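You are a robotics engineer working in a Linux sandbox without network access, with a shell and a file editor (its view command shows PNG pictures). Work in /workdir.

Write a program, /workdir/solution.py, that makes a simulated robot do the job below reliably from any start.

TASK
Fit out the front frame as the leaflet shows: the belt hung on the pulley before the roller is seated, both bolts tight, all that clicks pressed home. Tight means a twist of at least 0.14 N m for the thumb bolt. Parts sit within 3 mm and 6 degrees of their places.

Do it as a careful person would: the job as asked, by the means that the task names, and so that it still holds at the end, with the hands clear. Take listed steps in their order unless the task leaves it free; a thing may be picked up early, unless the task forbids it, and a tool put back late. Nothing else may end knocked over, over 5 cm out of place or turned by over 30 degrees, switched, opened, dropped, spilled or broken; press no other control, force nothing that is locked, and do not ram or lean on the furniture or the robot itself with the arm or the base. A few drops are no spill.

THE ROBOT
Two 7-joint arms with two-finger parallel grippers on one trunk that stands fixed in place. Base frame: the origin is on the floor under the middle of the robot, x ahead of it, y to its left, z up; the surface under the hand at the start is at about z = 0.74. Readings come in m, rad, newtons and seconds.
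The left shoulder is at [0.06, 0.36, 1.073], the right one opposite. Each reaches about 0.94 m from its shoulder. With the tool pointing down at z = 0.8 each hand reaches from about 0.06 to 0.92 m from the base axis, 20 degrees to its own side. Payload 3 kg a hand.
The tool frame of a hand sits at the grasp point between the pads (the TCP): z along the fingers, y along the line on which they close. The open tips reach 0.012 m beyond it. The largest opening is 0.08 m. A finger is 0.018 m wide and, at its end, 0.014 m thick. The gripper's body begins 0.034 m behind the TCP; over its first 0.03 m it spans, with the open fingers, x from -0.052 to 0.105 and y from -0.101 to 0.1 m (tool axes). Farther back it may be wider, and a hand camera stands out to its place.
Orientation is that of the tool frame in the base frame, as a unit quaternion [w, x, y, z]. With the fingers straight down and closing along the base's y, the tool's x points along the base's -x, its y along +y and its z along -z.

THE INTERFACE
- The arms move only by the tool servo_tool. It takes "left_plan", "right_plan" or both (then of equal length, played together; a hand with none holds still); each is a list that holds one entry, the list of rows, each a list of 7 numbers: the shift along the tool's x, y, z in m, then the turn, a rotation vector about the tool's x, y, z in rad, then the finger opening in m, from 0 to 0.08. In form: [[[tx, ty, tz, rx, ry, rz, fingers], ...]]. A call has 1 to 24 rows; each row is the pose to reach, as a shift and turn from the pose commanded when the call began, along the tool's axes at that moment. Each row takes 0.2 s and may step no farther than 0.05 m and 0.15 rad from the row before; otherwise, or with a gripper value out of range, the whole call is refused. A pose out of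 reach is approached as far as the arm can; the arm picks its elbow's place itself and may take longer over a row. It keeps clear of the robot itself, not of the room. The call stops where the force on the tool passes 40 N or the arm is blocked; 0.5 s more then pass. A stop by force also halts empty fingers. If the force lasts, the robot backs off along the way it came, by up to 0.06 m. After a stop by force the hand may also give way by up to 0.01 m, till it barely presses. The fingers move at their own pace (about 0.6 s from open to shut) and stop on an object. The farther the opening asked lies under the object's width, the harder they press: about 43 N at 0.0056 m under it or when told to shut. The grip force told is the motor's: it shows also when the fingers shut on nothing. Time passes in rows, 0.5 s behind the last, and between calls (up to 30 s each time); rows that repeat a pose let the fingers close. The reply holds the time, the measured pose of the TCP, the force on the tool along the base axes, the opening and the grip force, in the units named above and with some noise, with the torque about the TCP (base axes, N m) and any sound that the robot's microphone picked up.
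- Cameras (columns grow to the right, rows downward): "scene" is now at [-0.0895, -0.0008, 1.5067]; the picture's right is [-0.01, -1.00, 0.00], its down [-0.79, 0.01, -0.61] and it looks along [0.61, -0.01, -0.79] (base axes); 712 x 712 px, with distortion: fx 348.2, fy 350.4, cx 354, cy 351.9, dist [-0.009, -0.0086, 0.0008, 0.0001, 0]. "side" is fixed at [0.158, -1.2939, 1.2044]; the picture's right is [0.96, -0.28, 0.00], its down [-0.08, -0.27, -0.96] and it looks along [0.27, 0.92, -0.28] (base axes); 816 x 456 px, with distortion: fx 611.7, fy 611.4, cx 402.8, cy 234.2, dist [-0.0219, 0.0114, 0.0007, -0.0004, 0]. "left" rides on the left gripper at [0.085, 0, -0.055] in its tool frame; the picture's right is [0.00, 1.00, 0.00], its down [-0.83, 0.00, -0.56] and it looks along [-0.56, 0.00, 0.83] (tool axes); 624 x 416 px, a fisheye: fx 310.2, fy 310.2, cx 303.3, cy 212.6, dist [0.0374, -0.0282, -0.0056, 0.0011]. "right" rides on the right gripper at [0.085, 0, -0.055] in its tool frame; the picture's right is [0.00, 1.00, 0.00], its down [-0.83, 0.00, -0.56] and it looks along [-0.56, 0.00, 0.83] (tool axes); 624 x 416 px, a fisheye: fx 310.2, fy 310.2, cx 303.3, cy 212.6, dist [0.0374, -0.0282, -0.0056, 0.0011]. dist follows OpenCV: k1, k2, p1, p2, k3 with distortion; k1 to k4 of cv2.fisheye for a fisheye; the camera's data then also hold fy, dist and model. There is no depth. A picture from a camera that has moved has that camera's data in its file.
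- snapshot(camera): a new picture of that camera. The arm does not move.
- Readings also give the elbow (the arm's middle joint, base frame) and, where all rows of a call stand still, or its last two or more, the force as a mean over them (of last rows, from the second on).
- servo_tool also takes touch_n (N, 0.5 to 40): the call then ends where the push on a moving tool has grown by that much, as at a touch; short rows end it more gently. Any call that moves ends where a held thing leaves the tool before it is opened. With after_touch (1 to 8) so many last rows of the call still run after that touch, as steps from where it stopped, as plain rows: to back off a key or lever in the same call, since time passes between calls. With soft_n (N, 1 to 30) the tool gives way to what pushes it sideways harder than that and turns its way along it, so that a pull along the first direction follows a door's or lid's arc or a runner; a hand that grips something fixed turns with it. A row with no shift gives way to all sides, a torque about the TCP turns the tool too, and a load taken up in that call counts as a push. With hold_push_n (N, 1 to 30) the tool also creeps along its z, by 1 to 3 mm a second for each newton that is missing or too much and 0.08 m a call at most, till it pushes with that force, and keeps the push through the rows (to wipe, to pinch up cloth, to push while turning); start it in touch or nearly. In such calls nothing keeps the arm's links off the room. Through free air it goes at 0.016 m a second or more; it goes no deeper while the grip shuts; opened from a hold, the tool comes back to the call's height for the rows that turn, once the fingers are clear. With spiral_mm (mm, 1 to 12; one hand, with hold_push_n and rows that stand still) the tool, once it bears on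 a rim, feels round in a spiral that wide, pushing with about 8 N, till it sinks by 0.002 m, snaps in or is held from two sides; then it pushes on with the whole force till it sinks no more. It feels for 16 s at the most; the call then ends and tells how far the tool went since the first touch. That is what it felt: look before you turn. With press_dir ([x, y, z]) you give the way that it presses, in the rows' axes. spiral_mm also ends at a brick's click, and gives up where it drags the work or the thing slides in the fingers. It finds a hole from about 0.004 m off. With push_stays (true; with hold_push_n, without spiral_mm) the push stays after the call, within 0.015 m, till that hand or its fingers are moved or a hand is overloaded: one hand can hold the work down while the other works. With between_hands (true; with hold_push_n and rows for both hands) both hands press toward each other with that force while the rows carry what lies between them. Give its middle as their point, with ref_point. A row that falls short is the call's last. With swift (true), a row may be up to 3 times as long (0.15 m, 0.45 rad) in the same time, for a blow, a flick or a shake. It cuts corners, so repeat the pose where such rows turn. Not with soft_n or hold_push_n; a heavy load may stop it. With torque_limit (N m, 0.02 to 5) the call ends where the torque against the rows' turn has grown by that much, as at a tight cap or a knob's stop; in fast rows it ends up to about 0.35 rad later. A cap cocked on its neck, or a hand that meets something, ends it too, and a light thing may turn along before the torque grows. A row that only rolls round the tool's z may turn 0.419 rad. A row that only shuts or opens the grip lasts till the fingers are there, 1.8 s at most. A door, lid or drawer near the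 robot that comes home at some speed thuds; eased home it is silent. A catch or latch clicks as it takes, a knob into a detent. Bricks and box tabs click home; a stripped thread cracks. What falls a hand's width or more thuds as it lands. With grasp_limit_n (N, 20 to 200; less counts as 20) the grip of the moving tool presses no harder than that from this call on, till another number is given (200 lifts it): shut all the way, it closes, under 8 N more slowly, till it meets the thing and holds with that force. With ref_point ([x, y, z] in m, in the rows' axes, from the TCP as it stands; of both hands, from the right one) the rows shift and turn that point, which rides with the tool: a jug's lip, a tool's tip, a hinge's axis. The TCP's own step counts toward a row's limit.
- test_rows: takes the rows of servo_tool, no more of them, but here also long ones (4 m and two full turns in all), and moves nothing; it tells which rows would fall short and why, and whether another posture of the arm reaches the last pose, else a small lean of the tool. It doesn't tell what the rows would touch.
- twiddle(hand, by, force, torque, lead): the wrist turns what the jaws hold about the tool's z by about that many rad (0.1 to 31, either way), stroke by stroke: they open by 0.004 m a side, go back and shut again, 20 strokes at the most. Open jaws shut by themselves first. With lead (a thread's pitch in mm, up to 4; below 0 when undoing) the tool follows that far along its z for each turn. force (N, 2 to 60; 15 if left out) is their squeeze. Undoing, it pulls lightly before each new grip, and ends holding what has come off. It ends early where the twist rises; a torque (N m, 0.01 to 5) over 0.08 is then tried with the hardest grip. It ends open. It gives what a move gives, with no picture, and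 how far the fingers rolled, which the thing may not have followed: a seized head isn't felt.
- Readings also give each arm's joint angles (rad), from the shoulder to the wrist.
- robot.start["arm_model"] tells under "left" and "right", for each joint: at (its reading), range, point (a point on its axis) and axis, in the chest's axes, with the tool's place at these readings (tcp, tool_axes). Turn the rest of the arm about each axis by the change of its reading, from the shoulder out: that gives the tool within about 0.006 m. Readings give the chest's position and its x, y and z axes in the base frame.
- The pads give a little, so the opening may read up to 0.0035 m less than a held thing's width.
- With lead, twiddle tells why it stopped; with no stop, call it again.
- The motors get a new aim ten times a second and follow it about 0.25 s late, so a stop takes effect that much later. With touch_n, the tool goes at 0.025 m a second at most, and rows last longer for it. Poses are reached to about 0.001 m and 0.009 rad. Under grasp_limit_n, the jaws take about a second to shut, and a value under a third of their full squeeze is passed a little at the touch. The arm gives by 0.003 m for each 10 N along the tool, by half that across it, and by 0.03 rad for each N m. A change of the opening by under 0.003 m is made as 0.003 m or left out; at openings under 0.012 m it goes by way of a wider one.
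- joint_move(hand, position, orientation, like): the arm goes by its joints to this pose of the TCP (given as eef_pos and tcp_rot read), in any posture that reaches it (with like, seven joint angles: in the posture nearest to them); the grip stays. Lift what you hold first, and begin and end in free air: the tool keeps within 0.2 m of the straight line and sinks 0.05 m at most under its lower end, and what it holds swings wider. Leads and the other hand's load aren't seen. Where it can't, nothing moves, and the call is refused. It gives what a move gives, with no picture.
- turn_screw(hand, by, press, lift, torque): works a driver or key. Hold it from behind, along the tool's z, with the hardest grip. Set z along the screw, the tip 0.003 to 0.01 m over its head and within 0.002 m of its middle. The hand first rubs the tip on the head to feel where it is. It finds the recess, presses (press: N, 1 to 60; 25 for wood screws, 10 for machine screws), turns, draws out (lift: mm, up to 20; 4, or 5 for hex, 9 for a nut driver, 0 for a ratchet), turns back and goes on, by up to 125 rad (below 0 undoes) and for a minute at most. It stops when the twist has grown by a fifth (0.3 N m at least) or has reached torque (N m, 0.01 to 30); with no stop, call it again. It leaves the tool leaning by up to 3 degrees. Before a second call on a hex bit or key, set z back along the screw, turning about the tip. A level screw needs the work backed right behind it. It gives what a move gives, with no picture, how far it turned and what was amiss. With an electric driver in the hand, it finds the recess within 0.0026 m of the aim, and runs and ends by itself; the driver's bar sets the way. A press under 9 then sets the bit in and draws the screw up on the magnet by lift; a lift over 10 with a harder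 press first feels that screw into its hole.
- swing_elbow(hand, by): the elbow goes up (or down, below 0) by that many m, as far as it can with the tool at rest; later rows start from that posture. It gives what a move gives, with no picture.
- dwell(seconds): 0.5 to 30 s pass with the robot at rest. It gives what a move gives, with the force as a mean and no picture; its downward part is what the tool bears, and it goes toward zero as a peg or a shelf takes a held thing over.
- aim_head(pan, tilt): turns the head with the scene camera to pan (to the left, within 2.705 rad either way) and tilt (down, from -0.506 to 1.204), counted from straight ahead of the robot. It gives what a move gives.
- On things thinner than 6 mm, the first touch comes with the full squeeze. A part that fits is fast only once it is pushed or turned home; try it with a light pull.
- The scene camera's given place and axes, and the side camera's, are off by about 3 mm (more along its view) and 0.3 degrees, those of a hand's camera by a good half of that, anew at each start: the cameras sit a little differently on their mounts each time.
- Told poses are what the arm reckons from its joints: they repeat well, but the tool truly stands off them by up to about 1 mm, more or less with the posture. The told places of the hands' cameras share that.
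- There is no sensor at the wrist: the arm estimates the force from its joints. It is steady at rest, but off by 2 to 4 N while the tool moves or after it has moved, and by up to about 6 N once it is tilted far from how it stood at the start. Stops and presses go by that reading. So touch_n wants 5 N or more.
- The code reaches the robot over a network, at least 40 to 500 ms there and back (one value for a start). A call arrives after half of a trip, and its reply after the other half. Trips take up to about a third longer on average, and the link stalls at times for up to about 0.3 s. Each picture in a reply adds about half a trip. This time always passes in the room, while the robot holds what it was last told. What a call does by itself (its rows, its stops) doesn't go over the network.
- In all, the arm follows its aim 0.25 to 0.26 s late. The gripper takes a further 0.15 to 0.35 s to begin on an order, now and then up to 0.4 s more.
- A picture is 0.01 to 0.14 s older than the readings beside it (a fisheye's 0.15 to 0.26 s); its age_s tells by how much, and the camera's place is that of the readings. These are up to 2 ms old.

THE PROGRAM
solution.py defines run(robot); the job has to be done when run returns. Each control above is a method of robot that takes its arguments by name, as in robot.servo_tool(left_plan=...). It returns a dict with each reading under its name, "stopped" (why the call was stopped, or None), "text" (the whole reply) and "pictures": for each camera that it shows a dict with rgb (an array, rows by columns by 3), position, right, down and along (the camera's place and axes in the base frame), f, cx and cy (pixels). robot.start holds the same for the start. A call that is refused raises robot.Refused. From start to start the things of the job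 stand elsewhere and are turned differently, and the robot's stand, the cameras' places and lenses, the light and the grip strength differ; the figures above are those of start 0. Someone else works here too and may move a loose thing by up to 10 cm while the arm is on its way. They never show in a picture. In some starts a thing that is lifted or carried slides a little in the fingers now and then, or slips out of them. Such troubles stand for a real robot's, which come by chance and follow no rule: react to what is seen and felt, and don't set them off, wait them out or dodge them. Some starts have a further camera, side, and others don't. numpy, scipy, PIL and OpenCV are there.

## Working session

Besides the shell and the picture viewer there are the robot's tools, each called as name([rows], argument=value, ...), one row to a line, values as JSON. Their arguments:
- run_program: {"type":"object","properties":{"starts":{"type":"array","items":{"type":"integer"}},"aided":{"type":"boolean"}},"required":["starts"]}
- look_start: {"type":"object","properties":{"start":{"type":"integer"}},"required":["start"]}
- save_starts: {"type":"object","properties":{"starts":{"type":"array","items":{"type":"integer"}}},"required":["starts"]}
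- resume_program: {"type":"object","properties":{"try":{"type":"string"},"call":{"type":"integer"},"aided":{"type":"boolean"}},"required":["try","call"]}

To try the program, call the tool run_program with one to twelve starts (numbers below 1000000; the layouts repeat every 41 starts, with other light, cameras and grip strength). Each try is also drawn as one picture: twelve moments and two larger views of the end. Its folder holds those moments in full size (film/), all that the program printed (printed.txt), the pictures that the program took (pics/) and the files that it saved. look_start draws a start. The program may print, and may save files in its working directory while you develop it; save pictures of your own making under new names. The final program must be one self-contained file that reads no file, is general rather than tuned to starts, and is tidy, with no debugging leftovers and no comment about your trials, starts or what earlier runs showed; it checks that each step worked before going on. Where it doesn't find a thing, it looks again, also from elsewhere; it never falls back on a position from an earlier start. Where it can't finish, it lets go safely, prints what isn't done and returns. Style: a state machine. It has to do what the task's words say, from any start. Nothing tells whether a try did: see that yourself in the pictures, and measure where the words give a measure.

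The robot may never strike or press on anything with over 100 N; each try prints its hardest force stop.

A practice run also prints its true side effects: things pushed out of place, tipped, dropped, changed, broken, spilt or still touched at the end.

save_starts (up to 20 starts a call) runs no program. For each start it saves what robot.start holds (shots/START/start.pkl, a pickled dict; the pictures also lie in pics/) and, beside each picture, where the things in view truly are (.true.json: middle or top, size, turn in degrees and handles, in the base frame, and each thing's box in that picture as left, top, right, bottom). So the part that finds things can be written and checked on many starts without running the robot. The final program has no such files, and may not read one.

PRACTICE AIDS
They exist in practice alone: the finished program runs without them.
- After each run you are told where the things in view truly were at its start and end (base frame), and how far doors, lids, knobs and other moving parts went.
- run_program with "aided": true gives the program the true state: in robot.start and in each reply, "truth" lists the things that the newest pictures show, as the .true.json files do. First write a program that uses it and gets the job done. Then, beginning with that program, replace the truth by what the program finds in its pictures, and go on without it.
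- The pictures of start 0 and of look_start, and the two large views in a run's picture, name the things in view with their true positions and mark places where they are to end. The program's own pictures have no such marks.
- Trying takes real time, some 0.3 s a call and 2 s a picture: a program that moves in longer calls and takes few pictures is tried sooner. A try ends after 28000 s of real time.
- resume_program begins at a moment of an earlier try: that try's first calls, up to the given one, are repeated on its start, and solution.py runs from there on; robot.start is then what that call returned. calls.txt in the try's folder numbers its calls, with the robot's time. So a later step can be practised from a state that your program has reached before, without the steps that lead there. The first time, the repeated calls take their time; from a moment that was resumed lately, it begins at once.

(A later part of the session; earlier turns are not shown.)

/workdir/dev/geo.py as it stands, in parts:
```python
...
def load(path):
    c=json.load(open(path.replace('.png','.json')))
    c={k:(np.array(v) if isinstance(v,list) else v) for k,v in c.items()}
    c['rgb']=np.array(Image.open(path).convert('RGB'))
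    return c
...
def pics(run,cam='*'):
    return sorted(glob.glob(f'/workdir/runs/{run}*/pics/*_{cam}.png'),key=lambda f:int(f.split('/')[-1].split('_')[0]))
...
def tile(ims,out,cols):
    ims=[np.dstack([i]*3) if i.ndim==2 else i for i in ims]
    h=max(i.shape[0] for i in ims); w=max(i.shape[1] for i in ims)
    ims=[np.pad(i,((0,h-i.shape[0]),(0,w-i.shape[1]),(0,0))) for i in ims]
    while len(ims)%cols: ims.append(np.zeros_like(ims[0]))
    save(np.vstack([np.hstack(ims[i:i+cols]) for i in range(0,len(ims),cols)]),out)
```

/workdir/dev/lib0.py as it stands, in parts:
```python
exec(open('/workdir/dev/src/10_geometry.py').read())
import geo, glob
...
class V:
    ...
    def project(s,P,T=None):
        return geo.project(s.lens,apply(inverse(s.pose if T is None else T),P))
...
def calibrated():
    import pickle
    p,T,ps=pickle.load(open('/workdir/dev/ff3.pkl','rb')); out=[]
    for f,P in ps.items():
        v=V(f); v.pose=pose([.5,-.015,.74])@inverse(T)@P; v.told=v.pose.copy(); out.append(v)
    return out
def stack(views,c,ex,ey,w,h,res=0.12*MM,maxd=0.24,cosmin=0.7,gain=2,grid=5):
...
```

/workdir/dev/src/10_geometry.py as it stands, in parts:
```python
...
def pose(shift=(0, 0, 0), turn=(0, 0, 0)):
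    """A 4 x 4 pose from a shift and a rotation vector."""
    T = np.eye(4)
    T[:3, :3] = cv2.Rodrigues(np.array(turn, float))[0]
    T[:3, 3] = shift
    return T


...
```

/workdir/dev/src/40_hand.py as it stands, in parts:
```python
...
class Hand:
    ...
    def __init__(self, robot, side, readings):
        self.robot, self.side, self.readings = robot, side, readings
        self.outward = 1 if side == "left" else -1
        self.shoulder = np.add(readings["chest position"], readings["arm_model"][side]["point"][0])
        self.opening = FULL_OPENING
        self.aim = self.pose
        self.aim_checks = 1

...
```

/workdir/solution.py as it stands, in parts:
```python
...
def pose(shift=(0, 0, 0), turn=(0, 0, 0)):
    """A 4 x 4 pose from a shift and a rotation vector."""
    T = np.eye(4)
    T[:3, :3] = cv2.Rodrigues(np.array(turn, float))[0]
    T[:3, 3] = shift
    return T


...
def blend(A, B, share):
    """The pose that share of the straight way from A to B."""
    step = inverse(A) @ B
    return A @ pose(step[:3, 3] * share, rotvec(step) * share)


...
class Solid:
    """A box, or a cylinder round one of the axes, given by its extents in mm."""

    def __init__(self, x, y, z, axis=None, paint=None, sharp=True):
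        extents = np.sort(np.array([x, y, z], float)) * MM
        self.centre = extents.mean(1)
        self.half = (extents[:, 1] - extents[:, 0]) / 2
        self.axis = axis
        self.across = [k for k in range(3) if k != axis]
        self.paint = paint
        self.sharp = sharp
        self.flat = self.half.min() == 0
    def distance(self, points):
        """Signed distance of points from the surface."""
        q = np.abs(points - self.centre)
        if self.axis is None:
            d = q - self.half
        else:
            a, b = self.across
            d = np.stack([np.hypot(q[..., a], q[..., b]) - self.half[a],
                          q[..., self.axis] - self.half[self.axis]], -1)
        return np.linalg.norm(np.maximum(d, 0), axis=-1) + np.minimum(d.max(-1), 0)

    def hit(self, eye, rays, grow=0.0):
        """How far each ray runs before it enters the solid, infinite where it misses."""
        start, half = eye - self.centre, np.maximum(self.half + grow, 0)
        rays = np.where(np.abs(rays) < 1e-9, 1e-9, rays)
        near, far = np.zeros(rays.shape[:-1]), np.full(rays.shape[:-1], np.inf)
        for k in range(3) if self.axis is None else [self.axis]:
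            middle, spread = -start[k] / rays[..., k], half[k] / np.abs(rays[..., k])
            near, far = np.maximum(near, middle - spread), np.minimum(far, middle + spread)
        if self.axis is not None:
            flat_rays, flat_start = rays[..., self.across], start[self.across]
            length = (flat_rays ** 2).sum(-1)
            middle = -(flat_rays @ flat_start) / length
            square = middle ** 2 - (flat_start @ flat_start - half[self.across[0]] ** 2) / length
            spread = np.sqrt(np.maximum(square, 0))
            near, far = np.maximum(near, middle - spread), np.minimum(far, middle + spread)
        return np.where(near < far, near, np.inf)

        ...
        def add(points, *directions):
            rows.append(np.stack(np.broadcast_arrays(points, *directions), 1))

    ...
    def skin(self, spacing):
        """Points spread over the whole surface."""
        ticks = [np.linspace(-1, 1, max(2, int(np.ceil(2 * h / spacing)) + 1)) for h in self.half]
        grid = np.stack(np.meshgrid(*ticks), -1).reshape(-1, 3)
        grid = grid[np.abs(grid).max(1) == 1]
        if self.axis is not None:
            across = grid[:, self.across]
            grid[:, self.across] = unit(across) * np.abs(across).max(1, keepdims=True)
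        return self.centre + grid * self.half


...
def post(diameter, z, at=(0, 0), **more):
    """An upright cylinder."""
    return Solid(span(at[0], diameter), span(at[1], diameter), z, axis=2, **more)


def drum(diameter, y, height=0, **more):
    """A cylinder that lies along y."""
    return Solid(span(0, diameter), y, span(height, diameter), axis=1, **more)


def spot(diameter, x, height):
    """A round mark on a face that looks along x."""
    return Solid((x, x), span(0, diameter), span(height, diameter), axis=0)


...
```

View /tmp/s.png

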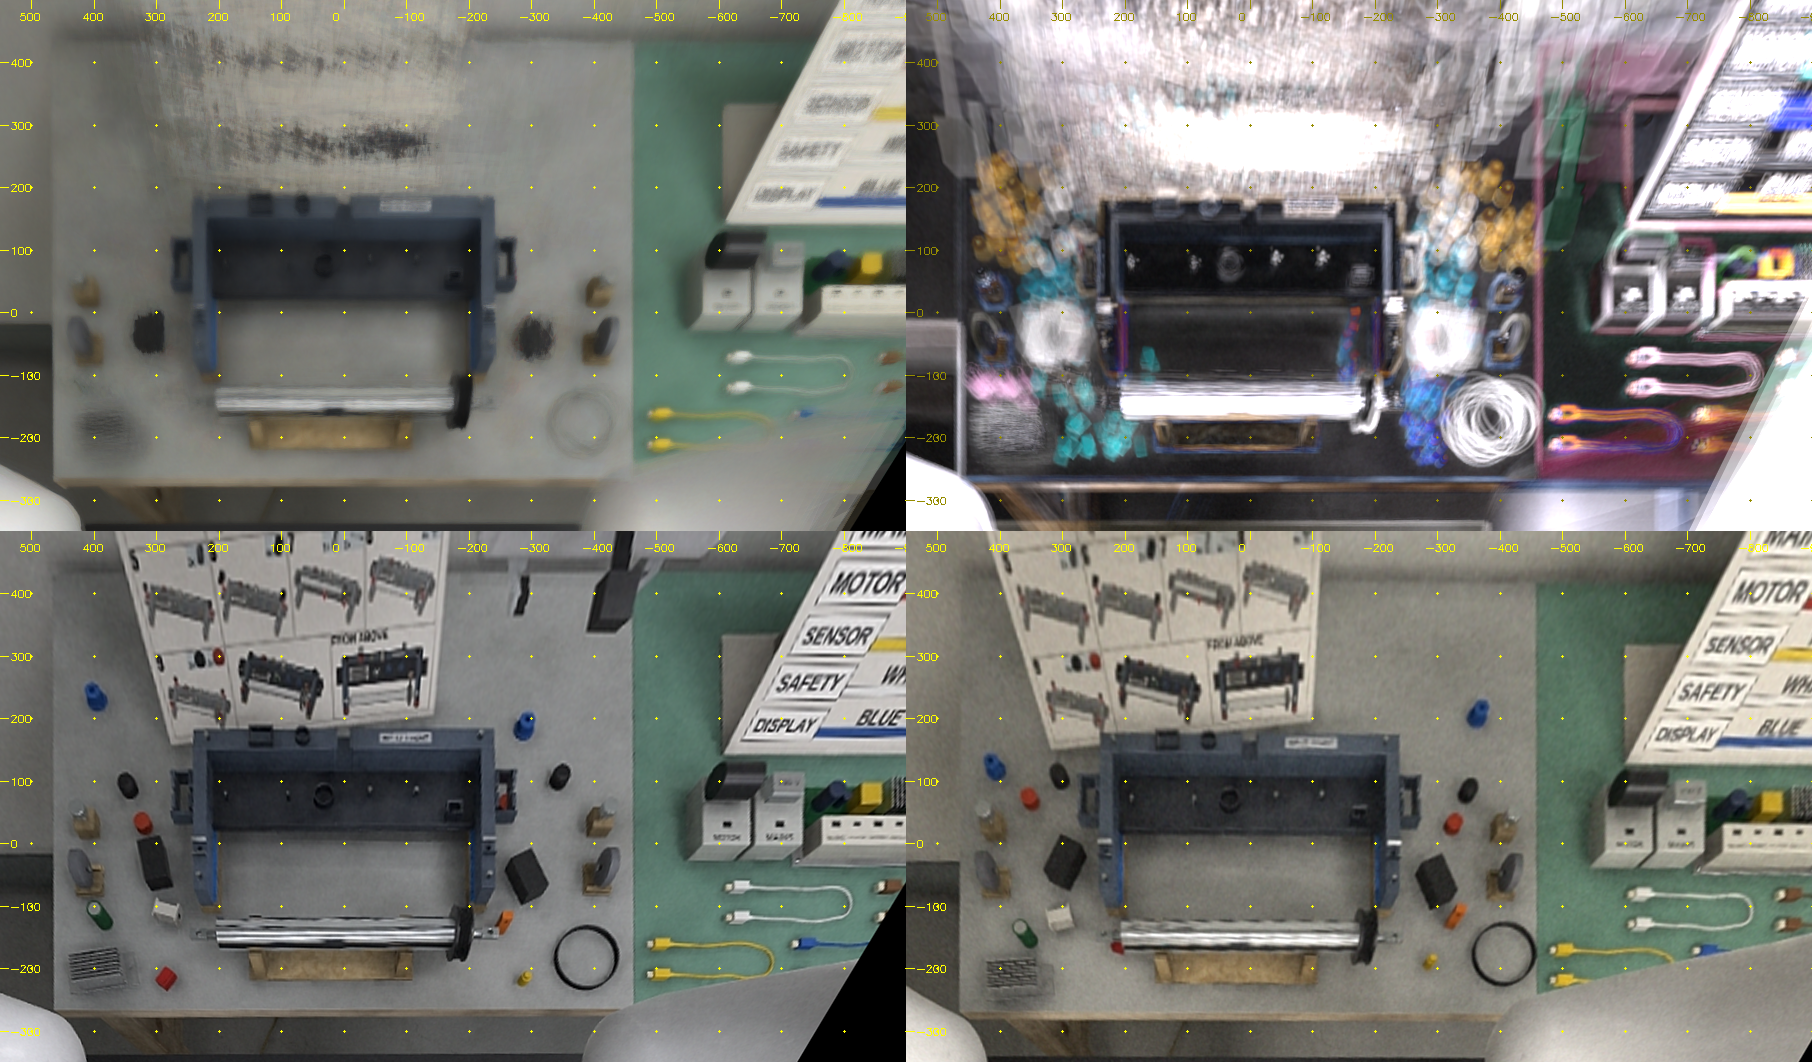

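View /tmp/a.png

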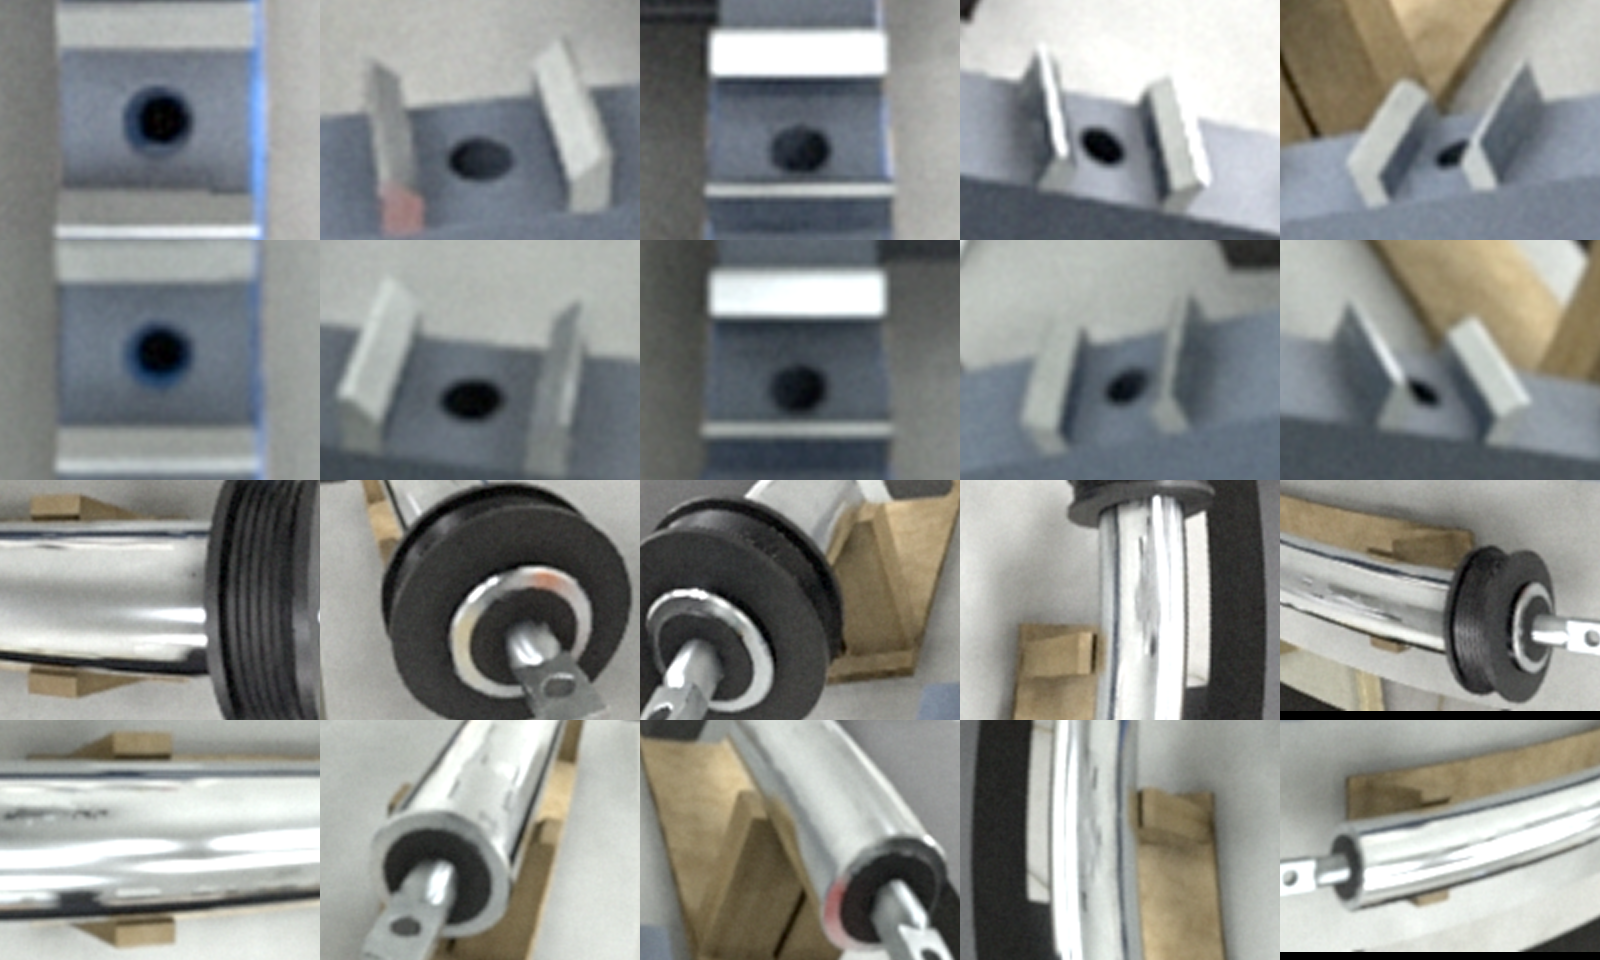

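```bash
cd /workdir/dev; cp src/10_geometry.py old_geometry.py; sed -i "s#src/10_geometry.py#old_geometry.py#" lib0.py; cat > t3.py <<'EOF'
import geo,glob,json,numpy as np,cv2
D={}
for s in range(40):
  for cam in ('left','right','scene'):
    c=geo.load(f'/workdir/shots/{s}/pics/000_{cam}.png'); j=json.load(open(f'/workdir/shots/{s}/pics/000_scene.true.json')); j=j if isinstance(j,list) else j['things']
    r=[t for t in j if 'roller' in t['name']][0]['centre']; o=np.array([r[0]+.187,r[1],.74])
    im=cv2.GaussianBlur(c['rgb'].astype(np.float32),(0,0),0.8)
    def at(P):
        u=np.round(geo.project(c,np.array(P,float).reshape(-1,3))).astype(int); h,w=im.shape[:2]
        ok=(u[:,0]>30)&(u[:,0]<w-50)&(u[:,1]>5)&(u[:,1]<(270 if cam!='scene' else 700)); u=u[ok]; return im[u[:,1],u[:,0]]
    g=np.stack(np.meshgrid(np.arange(-.25,.3,.01),np.r_[np.arange(-.45,-.28,.01),np.arange(.28,.45,.01)],0),-1).reshape(-1,3)
    tb=at(g+o)
    if len(tb)<50: continue
    tb=np.median(tb,0); D.setdefault('table'+cam[0],[]).append(tb)
    pts=[(t['name'],np.array(t['centre'])+[0,0,0.004]) for t in j]+[('arm',o+[-.02,.21,.07]),('arm',o+[-.02,-.21,.07]),('tray',o+[.03,-.07,.034]),('inner',o+[-.06,0,0]),('label',o+[.094,-.09,.07]),('mat',o+[.1,-.5,0]),('wood',o+[-.205,0,.005])]
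    for n,p in pts:
        v=at(p)
        if len(v): D.setdefault(n+('S' if cam=='scene' else ''),[]).append(v[0]/tb)
for k,v in sorted(D.items()): print(f'{k:22s}',len(v),*np.percentile(v,[15,50,85],axis=0).round(2))
EOF
python3 t3.py; cat > t4.py <<'EOF'
from lib0 import *
vs=calibrated()
pts=dict(sensor=(.349,-.2804,.765),breaker=(.311,-.2865,.753),switch=(.2776,.2401,.752),grommet=(.35,.251,.757),cushion=(.433,-.281,.75),cushionL=(.549,.284,.75),module=(.31,.373,.765),bolt=(.525,.39,.779),wheel=(.44,.39,.785),hood=(.452,.305,.76),bumper=(.63,-.318,.752),tab=(.57,-.36,.74))
for k,p in pts.items():
    L=[]
    for v in vs:
        u=v.project(np.array(p)).astype(int)
        if np.linalg.norm(v.pose[:3,3]-p)<.25 and 20<u[0]<600 and 10<u[1]<400 and v.mask[u[1],u[0]]:
            g=np.stack(np.meshgrid(np.arange(.25,.8,.01),np.r_[np.arange(-.45,-.28,.01),np.arange(.28,.44,.01)],.74),-1).reshape(-1,3); w=v.project(g).astype(int); w=w[(w[:,0]>30)&(w[:,0]<580)&(w[:,1]>0)&(w[:,1]<270)]
            if len(w)<30: continue
            tb=np.median(v.image[w[:,1],w[:,0]],0); c=v.image[u[1]-2:u[1]+3,u[0]-2:u[0]+3].mean((0,1)); L.append(c/tb)
            if k=='tab': print(v.name[-30:],c.round(),tb)
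    print(k,len(L),*np.percentile(L,[10,50,90],axis=0).round(2))
EOF
python3 t4.py
```

```text
arm                    70 [0.56 0.62 0.73] [0.6  0.66 0.77] [0.68 0.76 0.89]
armS                   80 [0.57 0.64 0.74] [0.62 0.68 0.8 ] [0.67 0.74 0.87]
capacitor              10 [0.8  0.9  0.83] [0.98 1.01 1.01] [1.03 1.05 1.04]
capacitorS             40 [0.23 0.43 0.29] [0.41 0.59 0.46] [0.72 0.83 0.77]
cord grommet           9 [1.05 1.02 0.97] [1.42 1.4  1.38] [1.58 1.56 1.52]
cord grommetS          40 [0.86 0.86 0.85] [1.3  1.28 1.26] [1.44 1.42 1.39]
corner bumper          96 [0.25 0.25 0.26] [0.29 0.29 0.3 ] [0.33 0.33 0.34]
corner bumperS         80 [0.26 0.26 0.27] [0.31 0.31 0.32] [0.43 0.43 0.43]
deck cushion           87 [0.87 0.37 0.28] [1.12 0.43 0.32] [1.2  0.47 0.37]
deck cushionS          80 [0.73 0.39 0.28] [1.09 0.48 0.37] [1.31 0.55 0.49]
drive roller           10 [0.58 0.59 0.58] [0.79 0.8  0.79] [1.6  1.59 1.67]
drive rollerS          40 [1.07 1.08 1.12] [1.42 1.42 1.51] [1.62 1.64 1.74]
finned power module    4 [0.65 0.65 0.66] [0.7  0.7  0.73] [0.78 0.79 0.81]
finned power moduleS   40 [0.54 0.55 0.55] [0.6  0.6  0.61] [0.67 0.67 0.68]
frame wheel            56 [0.39 0.39 0.4 ] [0.53 0.53 0.57] [0.7  0.71 0.76]
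frame wheelS           80 [0.53 0.54 0.57] [0.63 0.63 0.68] [0.75 0.76 0.8 ]
inner                  64 [0.88 0.89 0.88] [0.97 0.98 0.97] [1.2  1.2  1.22]
innerS                 40 [1.02 1.03 1.03] [1.07 1.08 1.08] [1.12 1.13 1.13]
label                  73 [0.87 0.9  0.98] [1.14 1.17 1.23] [1.45 1.47 1.57]
labelS                 40 [0.8  0.85 0.95] [1.01 1.05 1.14] [1.18 1.21 1.31]
mat                    39 [0.65 0.85 0.76] [0.66 0.87 0.78] [0.67 0.89 0.8 ]
matS                   40 [0.73 0.96 0.88] [0.76 1.01 0.91] [0.81 1.06 0.96]
motor pad              79 [0.06 0.2  0.49] [0.17 0.36 0.71] [0.3  0.54 1.  ]
motor padS             80 [0.24 0.44 0.83] [0.3  0.53 0.95] [0.37 0.62 1.12]
ribbed belt            5 [1.1  1.12 1.12] [1.11 1.13 1.13] [1.18 1.19 1.19]
ribbed beltS           40 [1.22 1.22 1.24] [1.27 1.27 1.29] [1.31 1.32 1.33]
tablel                 40 [96.37 95.5  87.7 ] [108.44 108.3  102.39] [120.01 124.15 117.35]
tabler                 40 [122.5  125.4  118.41] [138.91 141.33 136.23] [150.78 155.14 150.7 ]
tables                 40 [107.12 105.74  98.56] [118.66 118.25 114.06] [126.53 127.39 122.97]
thumb bolt             39 [0.73 0.75 0.75] [0.84 0.86 0.87] [1.   1.03 1.05]
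thumb boltS            40 [0.69 0.66 0.59] [0.8  0.77 0.73] [0.89 0.91 0.91]
tray                   79 [0.39 0.4  0.44] [0.46 0.47 0.52] [0.59 0.6  0.66]
trayS                  40 [0.43 0.45 0.5 ] [0.46 0.48 0.54] [0.48 0.5  0.56]
wheel hood             60 [0.28 0.28 0.3 ] [0.32 0.32 0.33] [0.41 0.4  0.42]
wheel hoodS            80 [0.28 0.28 0.29] [0.33 0.32 0.33] [0.38 0.38 0.39]
wood                   8 [0.85 0.83 0.76] [1.09 1.   0.86] [1.38 1.29 1.11]
woodS                  40 [1.17 1.01 0.77] [1.24 1.08 0.82] [1.29 1.12 0.86]
sensor 12 [0.41 0.24 0.16] [1.01 0.52 0.2 ] [1.2  0.65 0.32]
breaker 8 [1.04 0.85 0.17] [1.26 1.05 0.29] [1.4  1.16 0.35]
switch 8 [1.22 0.39 0.38] [1.33 0.49 0.47] [1.87 0.66 0.66]
grommet 11 [1.35 1.32 1.28] [1.51 1.48 1.41] [1.99 2.07 2.01]
cushion 14 [1.1  0.42 0.29] [1.15 0.44 0.33] [1.2 0.5 0.4]
cushionL 11 [1.07 0.43 0.32] [1.21 0.46 0.33] [1.25 0.5  0.39]
module 6 [0.51 0.52 0.53] [0.59 0.59 0.6 ] [0.94 0.94 0.95]
bolt 8 [0.6  0.62 0.63] [0.82 0.86 0.86] [0.97 1.01 1.  ]
wheel 7 [0.67 0.67 0.7 ] [0.69 0.69 0.74] [0.84 0.85 0.9 ]
hood 10 [0.32 0.31 0.33] [0.36 0.36 0.38] [0.67 0.67 0.7 ]
bumper 6 [0.23 0.23 0.24] [0.24 0.24 0.25] [0.25 0.26 0.26]
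005_start42/pics/023_right.png [153. 152. 146.] [140.5 140.  133.5]
005_start42/pics/075_right.png [126. 126. 120.] [133. 132. 126.]
005_start42/pics/079_right.png [146. 147. 140.] [135. 134. 128.]
/004_start1/pics/015_right.png [142. 143. 140.] [130. 130. 126.]
/004_start1/pics/048_right.png [131. 132. 127.] [131. 131. 128.]
/004_start1/pics/050_right.png [152. 153. 150.] [139. 140. 136.]
tab 6 [0.97 0.98 0.97] [1.09 1.09 1.1 ] [1.09 1.1  1.1 ]
```

```bash
cd /workdir/dev; cp src/40_hand.py old_hand.py
cat > src/10_geometry.py <<'EOF'
import itertools
from dataclasses import dataclass
from functools import cache, cached_property

import cv2
import numpy as np
from scipy.spatial.transform import Rotation

MM = 0.001
DEG = np.pi / 180
X, Y, Z = np.eye(3)


# ------------------------------------------------------------------ poses

def pose(shift=(0, 0, 0), turn=(0, 0, 0)):
    """A 4 x 4 pose from a shift and a rotation vector."""
    T = np.eye(4)
    T[:3, :3] = cv2.Rodrigues(np.array(turn, float))[0]
    T[:3, 3] = shift
    return T


def at_mm(x, y, z=0):
    return pose(np.array([x, y, z]) * MM)


def inverse(T):
    out = np.eye(4)
    out[:3, :3] = T[:3, :3].T
    out[:3, 3] = -T[:3, 3] @ T[:3, :3]
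    return out


def apply(T, points):
    return np.asarray(points) @ T[:3, :3].T + T[:3, 3]


def apply_each(poses, points):
    poses = np.asarray(poses)
    return points @ poses[:, :3, :3].transpose(0, 2, 1) + poses[:, None, :3, 3]


def shifted(T, shift):
    """T moved along the outer axes."""
    out = T.copy()
    out[:3, 3] += shift
    return out


def turned(T, turn, about):
    """T turned round a point, both given in the outer axes."""
    return pose(about, turn) @ shifted(T, -np.asarray(about))


def rotvec(T):
    return Rotation.from_matrix(T[:3, :3]).as_rotvec()


def angle_between(A, B):
    return np.arccos(np.clip(((A[:3, :3] * B[:3, :3]).sum() - 1) / 2, -1, 1))


def distance_between(A, B):
    return np.linalg.norm(A[:3, 3] - B[:3, 3])


def tilt_of(T):
    return np.arccos(np.clip(T[2, 2], -1, 1))


def blend(A, B, share):
    """The pose that share of the straight way from A to B."""
    step = inverse(A) @ B
    return A @ pose(step[:3, 3] * share, rotvec(step) * share)


def unit(v):
    return v / (np.linalg.norm(v, axis=-1, keepdims=True) + 1e-12)


def swing(start, end):
    """The shortest turn that takes one direction into another."""
    axis = np.cross(start, end)
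    return unit(axis) * np.arctan2(np.linalg.norm(axis), start @ end)


def adjoint(T):
    """Maps a small shift and turn given in the axes of T to the outer axes."""
    R = T[:3, :3]
    return np.block([[R, np.cross(T[:3, 3], R.T).T], [np.zeros((3, 3)), R]])


def ticks(reach, step):
    """Evenly spaced values from -reach to reach, zero among them."""
    count = round(reach / step)
    return np.arange(-count, count + 1) * step


def grid(*axes):
    return np.stack(np.meshgrid(*axes, indexing="ij"), -1).reshape(-1, len(axes))


# ------------------------------------------------------------------ solids

class Solid:
    """A box, or a cylinder round one of the axes, given by its extents in mm.

    One without thickness is a mark on a face. The edges of one that is not sharp are not looked for."""

    def __init__(self, x, y, z, axis=None, bore=0, sharp=True, painted=True):
        extents = np.sort(np.array([x, y, z], float)) * MM
        self.centre, self.half = extents.mean(1), (extents[:, 1] - extents[:, 0]) / 2
        self.axis, self.across = axis, [k for k in range(3) if k != axis]
        self.radius, self.bore = self.half[self.across[0]], bore / 2 * MM
        self.sharp, self.painted, self.flat = sharp, painted, self.half.min() == 0
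        self.corners = self.centre + self.half * grid(*[(-1, 1)] * 3)

    def distance(self, points):
        """Signed distance of points from the surface."""
        q = np.abs(points - self.centre).T
        if self.axis is None:
            d = q - self.half[:, None]
        else:
            off_axis = np.hypot(*q[self.across])
            radial = np.maximum(off_axis - self.radius, (self.bore or -1) - off_axis)
            d = np.array([radial, q[self.axis] - self.half[self.axis]])
        return np.sqrt((np.maximum(d, 0) ** 2).sum(0)) + np.minimum(d.max(0), 0)

    def hit(self, eye, rays, grow):
        """How far each ray runs before it enters the solid, infinite where it misses."""
        start, half = eye - self.centre, np.maximum(self.half + grow, 0)
        near, far = 0, np.inf
        for k in range(3) if self.axis is None else [self.axis]:
            middle, spread = -start[k] / rays[:, k], half[k] / np.abs(rays[:, k])
            near, far = np.maximum(near, middle - spread), np.minimum(far, middle + spread)
        if self.axis is not None:
            flat_rays, flat_start = rays[:, self.across], start[self.across]
            length = (flat_rays ** 2).sum(1)
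            middle = -(flat_rays @ flat_start) / length
            outer, inner = [np.sqrt(np.maximum(middle ** 2 - (flat_start @ flat_start - r * r) / length, 0))
                            for r in (self.radius + grow, self.bore and self.bore - grow)]
            near, far = np.maximum(near, middle - outer), np.minimum(far, middle + outer)
            near = np.where(np.abs(near - middle) < inner, middle + inner, near)
        return np.where(near < far, near, np.inf)

    def line(self, middle, k, spacing):
        """Points on a line through the whole length of the solid along axis k."""
        count = round(2 * self.half[k] / spacing)
        return middle + np.outer((np.arange(count) * 2 + 1 - count) / max(count, 1) * self.half[k], np.eye(3)[k])

    def edges(self, spacing):
        """Rows of point, tangent and two outward directions along the edges."""
        axes, rows = np.eye(3), []
        ends = [(-axes[k], axes[k]) if self.half[k] else (axes[k],) for k in range(3)]
        if self.axis is None:
            for k in range(3):
                for a, b in itertools.product(ends[k - 1], ends[k - 2]):
                    rows.append((self.line(self.centre + (a + b) * self.half, k, spacing), axes[k], a, b))
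        else:
            a, b = axes[self.across]
            for radius, end in itertools.product({self.radius, self.bore or self.radius}, ends[self.axis]):
                turn = np.linspace(0, 2 * np.pi, max(6, round(2 * np.pi * radius / spacing)), False)[:, None]
                spoke, tangent = np.cos(turn) * a + np.sin(turn) * b, np.cos(turn) * b - np.sin(turn) * a
                rows.append((self.centre + end * self.half + radius * spoke, tangent, spoke, end))
        return np.concatenate([np.stack(np.broadcast_arrays(*row), 1) for row in rows])

    def flanks(self, eye, spacing):
        """Points and tangents of the two straight outlines that a cylinder shows to the eye."""
        u, v = (eye - self.centre)[self.across]
        a, b = np.eye(3)[self.across]
        turns = np.arctan2(v, u) + np.array([-1, 1]) * np.arccos(self.radius / max(np.hypot(u, v), self.radius))
        points = np.concatenate([self.line(self.centre + self.radius * (np.cos(t) * a + np.sin(t) * b),
                                           self.axis, spacing) for t in turns])
        return points, np.tile(np.eye(3)[self.axis], (len(points), 1))

    def skin(self, spacing):
        """Points spread over the whole surface."""
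        points = grid(*[np.linspace(-1, 1, max(2, int(np.ceil(2 * h / spacing)) + 1)) for h in self.half])
        points = points[np.abs(points).max(1) == 1]
        if self.axis is not None:
            reach = np.abs(points[:, self.across]).max(1)
            points[:, self.across] = unit(points[:, self.across]) * reach[:, None]
            points = points[reach * self.radius >= self.bore]
        return self.centre + points * self.half


def span(middle, size):
    return middle - size / 2, middle + size / 2


def block(size_x, size_y, z, at=(0, 0), **more):
    return Solid(span(at[0], size_x), span(at[1], size_y), z, **more)


def post(diameter, z, at=(0, 0), **more):
    """An upright cylinder."""
    return Solid(span(at[0], diameter), span(at[1], diameter), z, axis=2, **more)


def drum(diameter, y, height=0, **more):
    """A cylinder that lies along y."""
    return Solid(span(0, diameter), y, span(height, diameter), axis=1, **more)


def spot(diameter, x, height):
    """A round mark on a face that looks along x."""
    return Solid((x, x), span(0, diameter), span(height, diameter), axis=0)


class Shape:
    """Solids that together make one thing."""

    def __init__(self, *solids):
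        self.solids = solids
        self.massive = [s for s in solids if not s.flat]
        corners = np.concatenate([s.corners for s in solids])
        self.low, self.high = corners.min(0), corners.max(0)
        self.centre, self.radius = (self.low + self.high) / 2, np.linalg.norm(self.high - self.low) / 2

    def distance(self, points):
        return np.min([s.distance(points) for s in self.massive], 0)

    def hit(self, eye, rays, grow=0.0):
        rays = np.where(np.abs(rays) < 1e-9, 1e-9, rays)
        return np.min([s.hit(eye, rays, grow) for s in self.massive], 0)

    @cached_property
    def skin(self):
        return np.concatenate([s.skin(max(4 * MM, self.radius / 12)) for s in self.massive])

    @cache
    def creases(self, spacing):
        """Points and tangents of the marks, and of the edges that no other solid covers or continues."""
        found = []
        for solid in (s for s in self.solids if s.sharp):
            points, tangents, a, b = solid.edges(spacing).transpose(1, 0, 2)
            filled = sum(self.distance(points + 0.2 * MM * (i * a + j * b)) < 0 for i in (-1, 1) for j in (-1, 1))
            keep = (filled % 2 == 1) | solid.flat
            found.append((points[keep], tangents[keep]))
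        return found

    def outline(self, eye, spacing):
        """Points and tangents of all lines that the shape shows to the eye."""
        flanks = [s.flanks(eye, spacing) for s in self.massive if s.sharp and s.axis is not None]
        points, tangents = map(np.concatenate, zip(*self.creases(spacing), *flanks))
        reach = np.linalg.norm(points - eye, axis=1)
        seen = self.hit(eye, unit(points - eye), -0.1 * MM) > reach - 0.1 * MM
        return points[seen], tangents[seen]


class Body:
    """A shape that stands at a pose."""

    def __init__(self, shape, place):
        self.shape, self.pose, self.back = shape, place, inverse(place)
        self.centre = apply(place, shape.centre)

    @cached_property
    def boxes(self):
        """Lowest and highest corner of each solid, in the outer axes."""
        corners = np.array([apply(self.pose, s.corners) for s in self.shape.massive])
        return corners.min(1), corners.max(1)

    def hit(self, eye, rays, grow=0.0):
        lengths = np.full(len(rays), np.inf)
        towards = self.centre - eye
        near = towards @ towards - (rays @ towards) ** 2 < (self.shape.radius + 2 * grow) ** 2
        if near.any():
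            lengths[near] = self.shape.hit(apply(self.back, eye), rays[near] @ self.pose[:3, :3], grow)
        return lengths


def hidden(eye, points, bodies, grow=1 * MM):
    """Which points the bodies hide from the eye."""
    rays, reach = unit(points - eye), np.linalg.norm(points - eye, axis=1)
    behind = np.zeros(len(points), bool)
    for body in bodies:
        behind |= body.hit(eye, rays, grow) < reach - 3 * grow
    return behind


def gaps(points, bodies, most):
    """How far each point is from the nearest of the bodies, up to a most."""
    flat = points.reshape(-1, 3)
    order = np.argsort(flat[:, 1])
    xs, ys, zs = flat[order].T.copy()
    lowest, highest = flat.min(0) - most, flat.max(0) + most
    result = np.full(len(flat), most)
    for body in bodies:
        lows, highs = body.boxes
        for k in np.flatnonzero(((lows < highest) & (highs > lowest)).all(1)):
            low, high = lows[k] - most, highs[k] + most
            a, b = np.searchsorted(ys, (low[1], high[1]))
            near = order[a:b][(zs[a:b] < high[2]) & (xs[a:b] > low[0]) & (xs[a:b] < high[0])]
            if len(near):
                found = body.shape.massive[k].distance(apply(body.back, flat[near]))
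                result[near] = np.minimum(result[near], found)
    return result.reshape(points.shape[:-1])
EOF
cat > src/20_models.py <<'EOF'


# ------------------------------------------------------------------ the work
# Sizes are in mm. The bench axes have their origin on the table under the middle of the frame,
# x along its arms toward the beam, y to the left and z up.

LEFT, RIGHT = 1, -1
SIDES = (LEFT, RIGHT)
TABLE_HEIGHT = 0.74
WORK_AREA = np.array([(-276, 340), (-468, 468)]) * MM
TRAY = Solid((-3, 85), (-200, 200), (30, 34.3))


def frame_side(s):
    """One arm of the frame with its wheel bracket and the block that it stands on."""
    def y(a, b):
        return s * a, s * b

    solids = [Solid((-117.5, 85), y(200, 220), (30, 70)), Solid((-111, 109), y(195.7, 223.8), (0, 30)),
              Solid((7, 12), y(220, 260), (30.5, 50)), Solid((68, 73), y(220, 260), (30.5, 50)),
              post(6.3, (70, 79), (-102, s * 210)), post(7, (70, 79), (100, s * 198)),
              post(6.4, (70, 70), (-60, s * 210)), block(26, 26, (0, 12), (127, s * 100), sharp=False)]
    for cheek in y(226, 231), y(251, 256):
        solids += [Solid((12, 68), cheek, (30.5, 41)), Solid((12, 35.5), cheek, (41, 56)),
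                   Solid((44.5, 68), cheek, (41, 56))]
    return solids + [block(4, 20, (70, 78), (x, s * 210), sharp=False) for x in (-69.5, -50.5)]


FRAME = Shape(
    TRAY, Solid((-3, -0.4), (-200, 200), (34.3, 38)), Solid((85, 114.5), (-9.4, 9.4), (30, 58.5)),
    *[Solid((85, 114.5), (s * 9.4, s * 220), (30, 70)) for s in SIDES], block(14.3, 75.3, (70, 70), (99.9, -90.2)),
    post(3.8, (34.3, 46.5), (42, 83.5)), post(3.8, (34.3, 46.5), (42, 177.5)),
    post(5.8, (34.3, 46.5), (48, -40)), post(5.8, (34.3, 46.5), (48, -110)),
    post(32, (34.3, 45), (42, 30), bore=27), post(22.3, (70, 77), (99.7, 59.7), bore=18),
    block(19, 23.5, (34.3, 51), (15.7, -166.2)), block(13.9, 17.5, (51, 51), (15.7, -166.2)),
    block(25.5, 36, (70, 77), (100, 120), sharp=False), *frame_side(LEFT), *frame_side(RIGHT))

STANDS = Shape(
    Solid((-217, -157), (-105, 148), (0, 6)), *[block(52, 20, (6, 62), (-187, y)) for y in (-91, 134)],
    *[block(47, 43, (0, 4), (-60, s * 405)) for s in SIDES],
    *[block(8, 32, (4, 9), (x, s * 405)) for s in SIDES for x in (-78, -42)],
    *[block(32, 32, (0, 19.3), (25, s * 405)) for s in SIDES])

NEXT_JOB = Shape(Solid((-280, -40), (-900, -480), (0, 14)), Solid((-35, 100), (-900, -545), (0, 75)),
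                 Solid((125, 350), (-900, -595), (0, 260)))

LEAFLET = Shape(Solid((0, 2), (-210, 210), (0, 297)))
LEAFLET_LEAN = pose(turn=30 * DEG * Y)


@dataclass(frozen=True)
class Paint:
    """A colour in shares of the table's, and how far shade may dim and light may raise it."""
    colour: tuple
    darkest: float = 0.45
    brightest: float = 1.6


NAVY, PAPER = Paint((0.55, 0.6, 0.69), 0.4, 1.2), Paint((1.3, 1.26, 1.22), 0.85)
BLACK, GREY, CREAM = Paint((0.3, 0.3, 0.31), 0.2, 1.4), Paint((0.6, 0.6, 0.63), 0.7, 1.25), Paint((1.5, 1.47, 1.4), 0.82)
GREEN, BLUE, YELLOW = Paint((0.2, 0.52, 0.28)), Paint((0.19, 0.41, 0.85)), Paint((1.25, 1.04, 0.26))
ORANGE, SCARLET, CRIMSON = Paint((1.2, 0.62, 0.25)), Paint((1.13, 0.42, 0.3)), Paint((1.2, 0.38, 0.36))


@dataclass(frozen=True)
class Grip:
    """Faces to take a part by: the turn of the closing line off the part's y (None: any), their distance
    apart, and the band of heights that the pads may cover."""
    turn: float
    width: float
    band: tuple


@dataclass(eq=False)
class Kind:
    """A sort of part, in its own axes: upright as it is fitted, the origin under its middle."""
    name: str
    shape: Shape
    paint: Paint
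    ways_round: int         # how many turns about z look and fit alike; 0 for any
    grips: list
    rim: float              # how far above its seat it first meets the frame
    soft: bool = False
    let_go: float = 0       # how far above its seat the fingers have to leave it
    stands: tuple = ()      # the holders on the bench that are made for it


MODULE = Kind("power module", Shape(
    block(51, 110.5, (0, 2), painted=False), block(43.6, 76.3, (2, 20)),
    *[block(1.6, 76.3, (20, 30.4), (6 * k, 0)) for k in np.arange(-3.5, 4)],
    *[post(6.8, (2, 2), (0, s * 47)) for s in SIDES]), GREY, 2, [Grip(90, 44, (16, 30))], rim=13)
CAPACITOR = Kind("capacitor", Shape(post(24.7, (0, 36.2)), post(19, (36.2, 36.2))),
                 GREEN, 0, [Grip(None, 25, (14, 36))], rim=11)
SENSOR = Kind("sensor", Shape(block(11.7, 15.7, (0, 42)), spot(4, -5.85, 35)),
              ORANGE, 1, [Grip(0, 16, (21, 42)), Grip(90, 12, (21, 42))], rim=17)
PAD = Kind("motor pad", Shape(post(32, (0, 2.5), bore=8), post(23.7, (2.5, 18), bore=8)),
           BLUE, 0, [Grip(None, 24, (4.5, 18))], rim=13, soft=True)
GROMMET = Kind("cord grommet", Shape(
    block(31.5, 17.5, (0, 22)), *[block(2.8, 27.5, (0, 22), (s * 17.15, 0)) for s in SIDES],
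    *[spot(7, s * 18.55, 10) for s in SIDES]), CREAM, 2, [Grip(0, 18, (13.5, 22)), Grip(90, 37, (4, 22))], rim=12)
BREAKER = Kind("breaker", Shape(post(15.3, (0, 20)), post(9.5, (20, 24))),
               YELLOW, 0, [Grip(None, 16, (9, 20))], rim=7)
SWITCH = Kind("switch", Shape(block(17.5, 27.7, (0, 17)), block(14, 22, (17, 20))),
              CRIMSON, 2, [Grip(0, 28, (9, 17)), Grip(90, 18, (9, 17))], rim=7)
WHEEL = Kind("wheel", Shape(drum(49.6, span(0, 15.5), 25), drum(7.4, span(0, 28.5), 25, painted=False)),
             GREY, 2, [Grip(0, 16, (39, 50))], rim=15, let_go=13, stands=tuple(at_mm(-60, s * 405, 4.3) for s in SIDES))
HOOD = Kind("hood", Shape(block(62.6, 36, (0, 28))), BLACK, 2, [Grip(90, 63, (9, 28)), Grip(0, 36.5, (21.5, 28))], rim=20)
BELT = Kind("belt", Shape(post(99.7, (0, 9.4), bore=93)), BLACK, 0, [], rim=0)
ROLLER = Kind("roller", Shape(
    drum(40, (-180, 180), painted=False), drum(72, (-155, -152)), drum(63, (-171, -155)), drum(72, (-174, -171)),
    drum(12, (-199, 199), painted=False), *[block(14, 24, (-4, 4), (0, s * 211), painted=False) for s in SIDES],
    *[post(7.2, (4, 4), (0, s * 210)) for s in SIDES]),
    BLACK, 1, [Grip(90, 40, (-9, 9))], rim=8, stands=(at_mm(-187, 0, 73),))
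BOLT = Kind("thumb bolt", Shape(post(24, (28, 40)), post(6, (0, 28), painted=False)),
            None, 0, [Grip(None, 24, (30, 40))], rim=28, stands=tuple(at_mm(25, s * 405, 2.7) for s in SIDES))
BUMPER = Kind("bumper", Shape(post(27.7, (0, 16)), post(23, (16, 19.5))), BLACK, 0, [Grip(None, 28, (2.5, 16))], rim=9, soft=True)
CUSHION = Kind("cushion", Shape(post(25.6, (0, 13.9))), SCARLET, 0, [Grip(None, 26, (2.5, 14))], rim=9, soft=True)

# The leaflet's steps in their order, as the kind of part and its seat.
STEPS = [
    (MODULE, at_mm(42, 130.3, 34)), (CAPACITOR, at_mm(42, 30, 34)),
    (PAD, at_mm(48, -40, 34)), (PAD, at_mm(48, -110, 34)), (SENSOR, at_mm(15.8, -166.1, 34)),
    (BREAKER, at_mm(99.8, 59.8, 70)), (GROMMET, at_mm(99.8, 0, 58.5)), (SWITCH, at_mm(99.8, 119.8, 70)),
    *[(WHEEL, at_mm(40, s * 241, 20)) for s in SIDES],
    *[(HOOD, at_mm(40, -s * 241, 50)) for s in SIDES],
    (BELT, None), (ROLLER, at_mm(-60, 0, 74)),
    *[(BOLT, at_mm(-60, -s * 210, 50)) for s in SIDES],
    *[step for s in SIDES for step in ((BUMPER, at_mm(100, s * 198, 70)), (CUSHION, at_mm(-102, s * 210, 70)))]]


@cache
def gripper(opening_mm):
    """The fingers and the rest of the hand, in the tool's axes."""
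    w = opening_mm / 2
    steps = [(9, 0, 14.5, (-6, 12)), (9.5, 7, 19, (-12, -6)), (10, 10, 25, (-20, -12)), (11, 10, 28, (-34, -20))]
    fingers = [Solid((-x, x), (s * (w + inner), s * (w + outer)), z) for x, inner, outer, z in steps for s in SIDES]
    return Shape(*fingers), Shape(
        Solid((-21, 21), (-102, 102), (-100, -34)), Solid((-52, -21), (-17, 17), (-80, -44)),
        Solid((72, 110), (-14, 14), (-84, -46)), Solid((21, 80), (-8, 8), (-100, -68)), post(90, (-170, -100)))
EOF
cat > src/30_vision.py <<'EOF'


# ------------------------------------------------------------------ pictures

class View:
    """A picture with its lens, and the pose of its camera."""

    def __init__(self, picture):
        self.rgb = np.asarray(picture["rgb"], np.float32)
        self.fisheye = picture.get("model") == "fisheye"
        self.focal = np.array([picture["f"], picture.get("fy", picture["f"])])
        self.middle = np.array([picture["cx"], picture["cy"]])
        self.dist = np.array(picture.get("dist", np.zeros(5)), float)
        axes = np.array([picture["right"], picture["down"], picture["along"]]).T
        self.pose = self.told = pose(picture["position"], Rotation.from_matrix(axes).as_rotvec())
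        self.pixels = np.indices(self.rgb.shape[:2])[::-1].transpose(1, 2, 0)
        self.usable = np.pad(np.ones(np.subtract(self.rgb.shape[:2], 10), np.float32), 5)
        if self.fisheye:
            self.usable[np.linalg.norm((self.pixels - self.middle) / self.focal, axis=2) > 1] = 0
        self.shades = self.rgb / np.median(self.rgb, (0, 1))
        self.painted = {}

    @property
    def eye(self):
        return self.pose[:3, 3]

    def pixel_size(self, point):
        return np.linalg.norm(point - self.eye, axis=-1) / self.focal[0]

    def project(self, points):
        x, y, z = np.moveaxis(apply(inverse(self.pose), points), -1, 0)
        k = self.dist
        if self.fisheye:
            r = np.sqrt(x * x + y * y) + 1e-12
            angle = np.minimum(np.arctan2(r, z), 1.4)
            a = angle * angle
            scale = angle / r * (1 + a * (k[0] + a * (k[1] + a * (k[2] + a * k[3]))))
            u, v = x * scale, y * scale
        else:
            z = np.maximum(z, 0.5 * np.sqrt(x * x + y * y) + 1e-12)
            x, y = x / z, y / z
            a = x * x + y * y
            scale = 1 + a * (k[0] + a * (k[1] + a * k[4]))
            u = x * scale + 2 * k[2] * x * y + k[3] * (a + 2 * x * x)
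            v = y * scale + 2 * k[3] * x * y + k[2] * (a + 2 * y * y)
        return np.stack([u, v], -1) * self.focal + self.middle

    def across(self, points, tangents):
        """Where edge points fall in the picture, and the direction across the edge there."""
        pixels = self.project(points)
        return pixels, unit(self.project(points + 1e-4 * tangents) - pixels)[..., ::-1] * (1, -1)

    @staticmethod
    def sample(image, pixels):
        flat = pixels.reshape(-1, 2).astype(np.float32)
        rows = np.pad(flat, ((0, 256 - len(flat) % 256), (0, 0))).reshape(-1, 256, 2)
        values = cv2.remap(image, rows, None, cv2.INTER_LINEAR).reshape((-1,) + image.shape[2:])
        return values[:len(flat)].reshape(pixels.shape[:-1] + image.shape[2:])

    def shows(self, points, bodies):
        seen = self.sample(self.usable, self.project(points)) > 0.5
        seen[seen] = ~hidden(self.eye, points[seen], bodies)
        return seen

    def blind(self, solids, place):
        """Leave out what these solids cover."""
        for solid in solids:
            hull = cv2.convexHull(self.project(apply(place, solid.skin(10 * MM))).astype(np.int32))
            cv2.fillConvexPoly(self.usable, hull, 0)
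            cv2.polylines(self.usable, [hull], True, 0, 9)

    def balance(self, table_points):
        """Express colours in shares of the table's, whose brightness changes slowly across the picture."""
        smooth = cv2.GaussianBlur(self.rgb, (0, 0), 0.8)
        pixels = self.project(table_points).astype(int)
        colours = smooth[pixels[:, 1], pixels[:, 0]] if len(pixels) > 20 else smooth[self.usable > 0]
        shades = smooth / np.median(colours, 0)
        found = shades[pixels[:, 1], pixels[:, 0]]
        plain = (np.ptp(found, axis=1) < 0.12) & (np.abs(found.mean(1) - 1) < 0.4)
        sums = np.zeros((smooth.shape[0] // 4 + 1, smooth.shape[1] // 4 + 1, 2), np.float32)
        np.add.at(sums, tuple(pixels[plain].T[::-1] // 4), np.c_[found[plain].mean(1), np.ones(plain.sum())])
        sums = cv2.GaussianBlur(sums, (0, 0), 7) + 1e-3
        self.shades = shades / cv2.resize(sums[..., 0] / sums[..., 1], smooth.shape[1::-1])[..., None]

    def paint(self, paint):
        """How much each pixel looks like this paint, from 0 to 1."""
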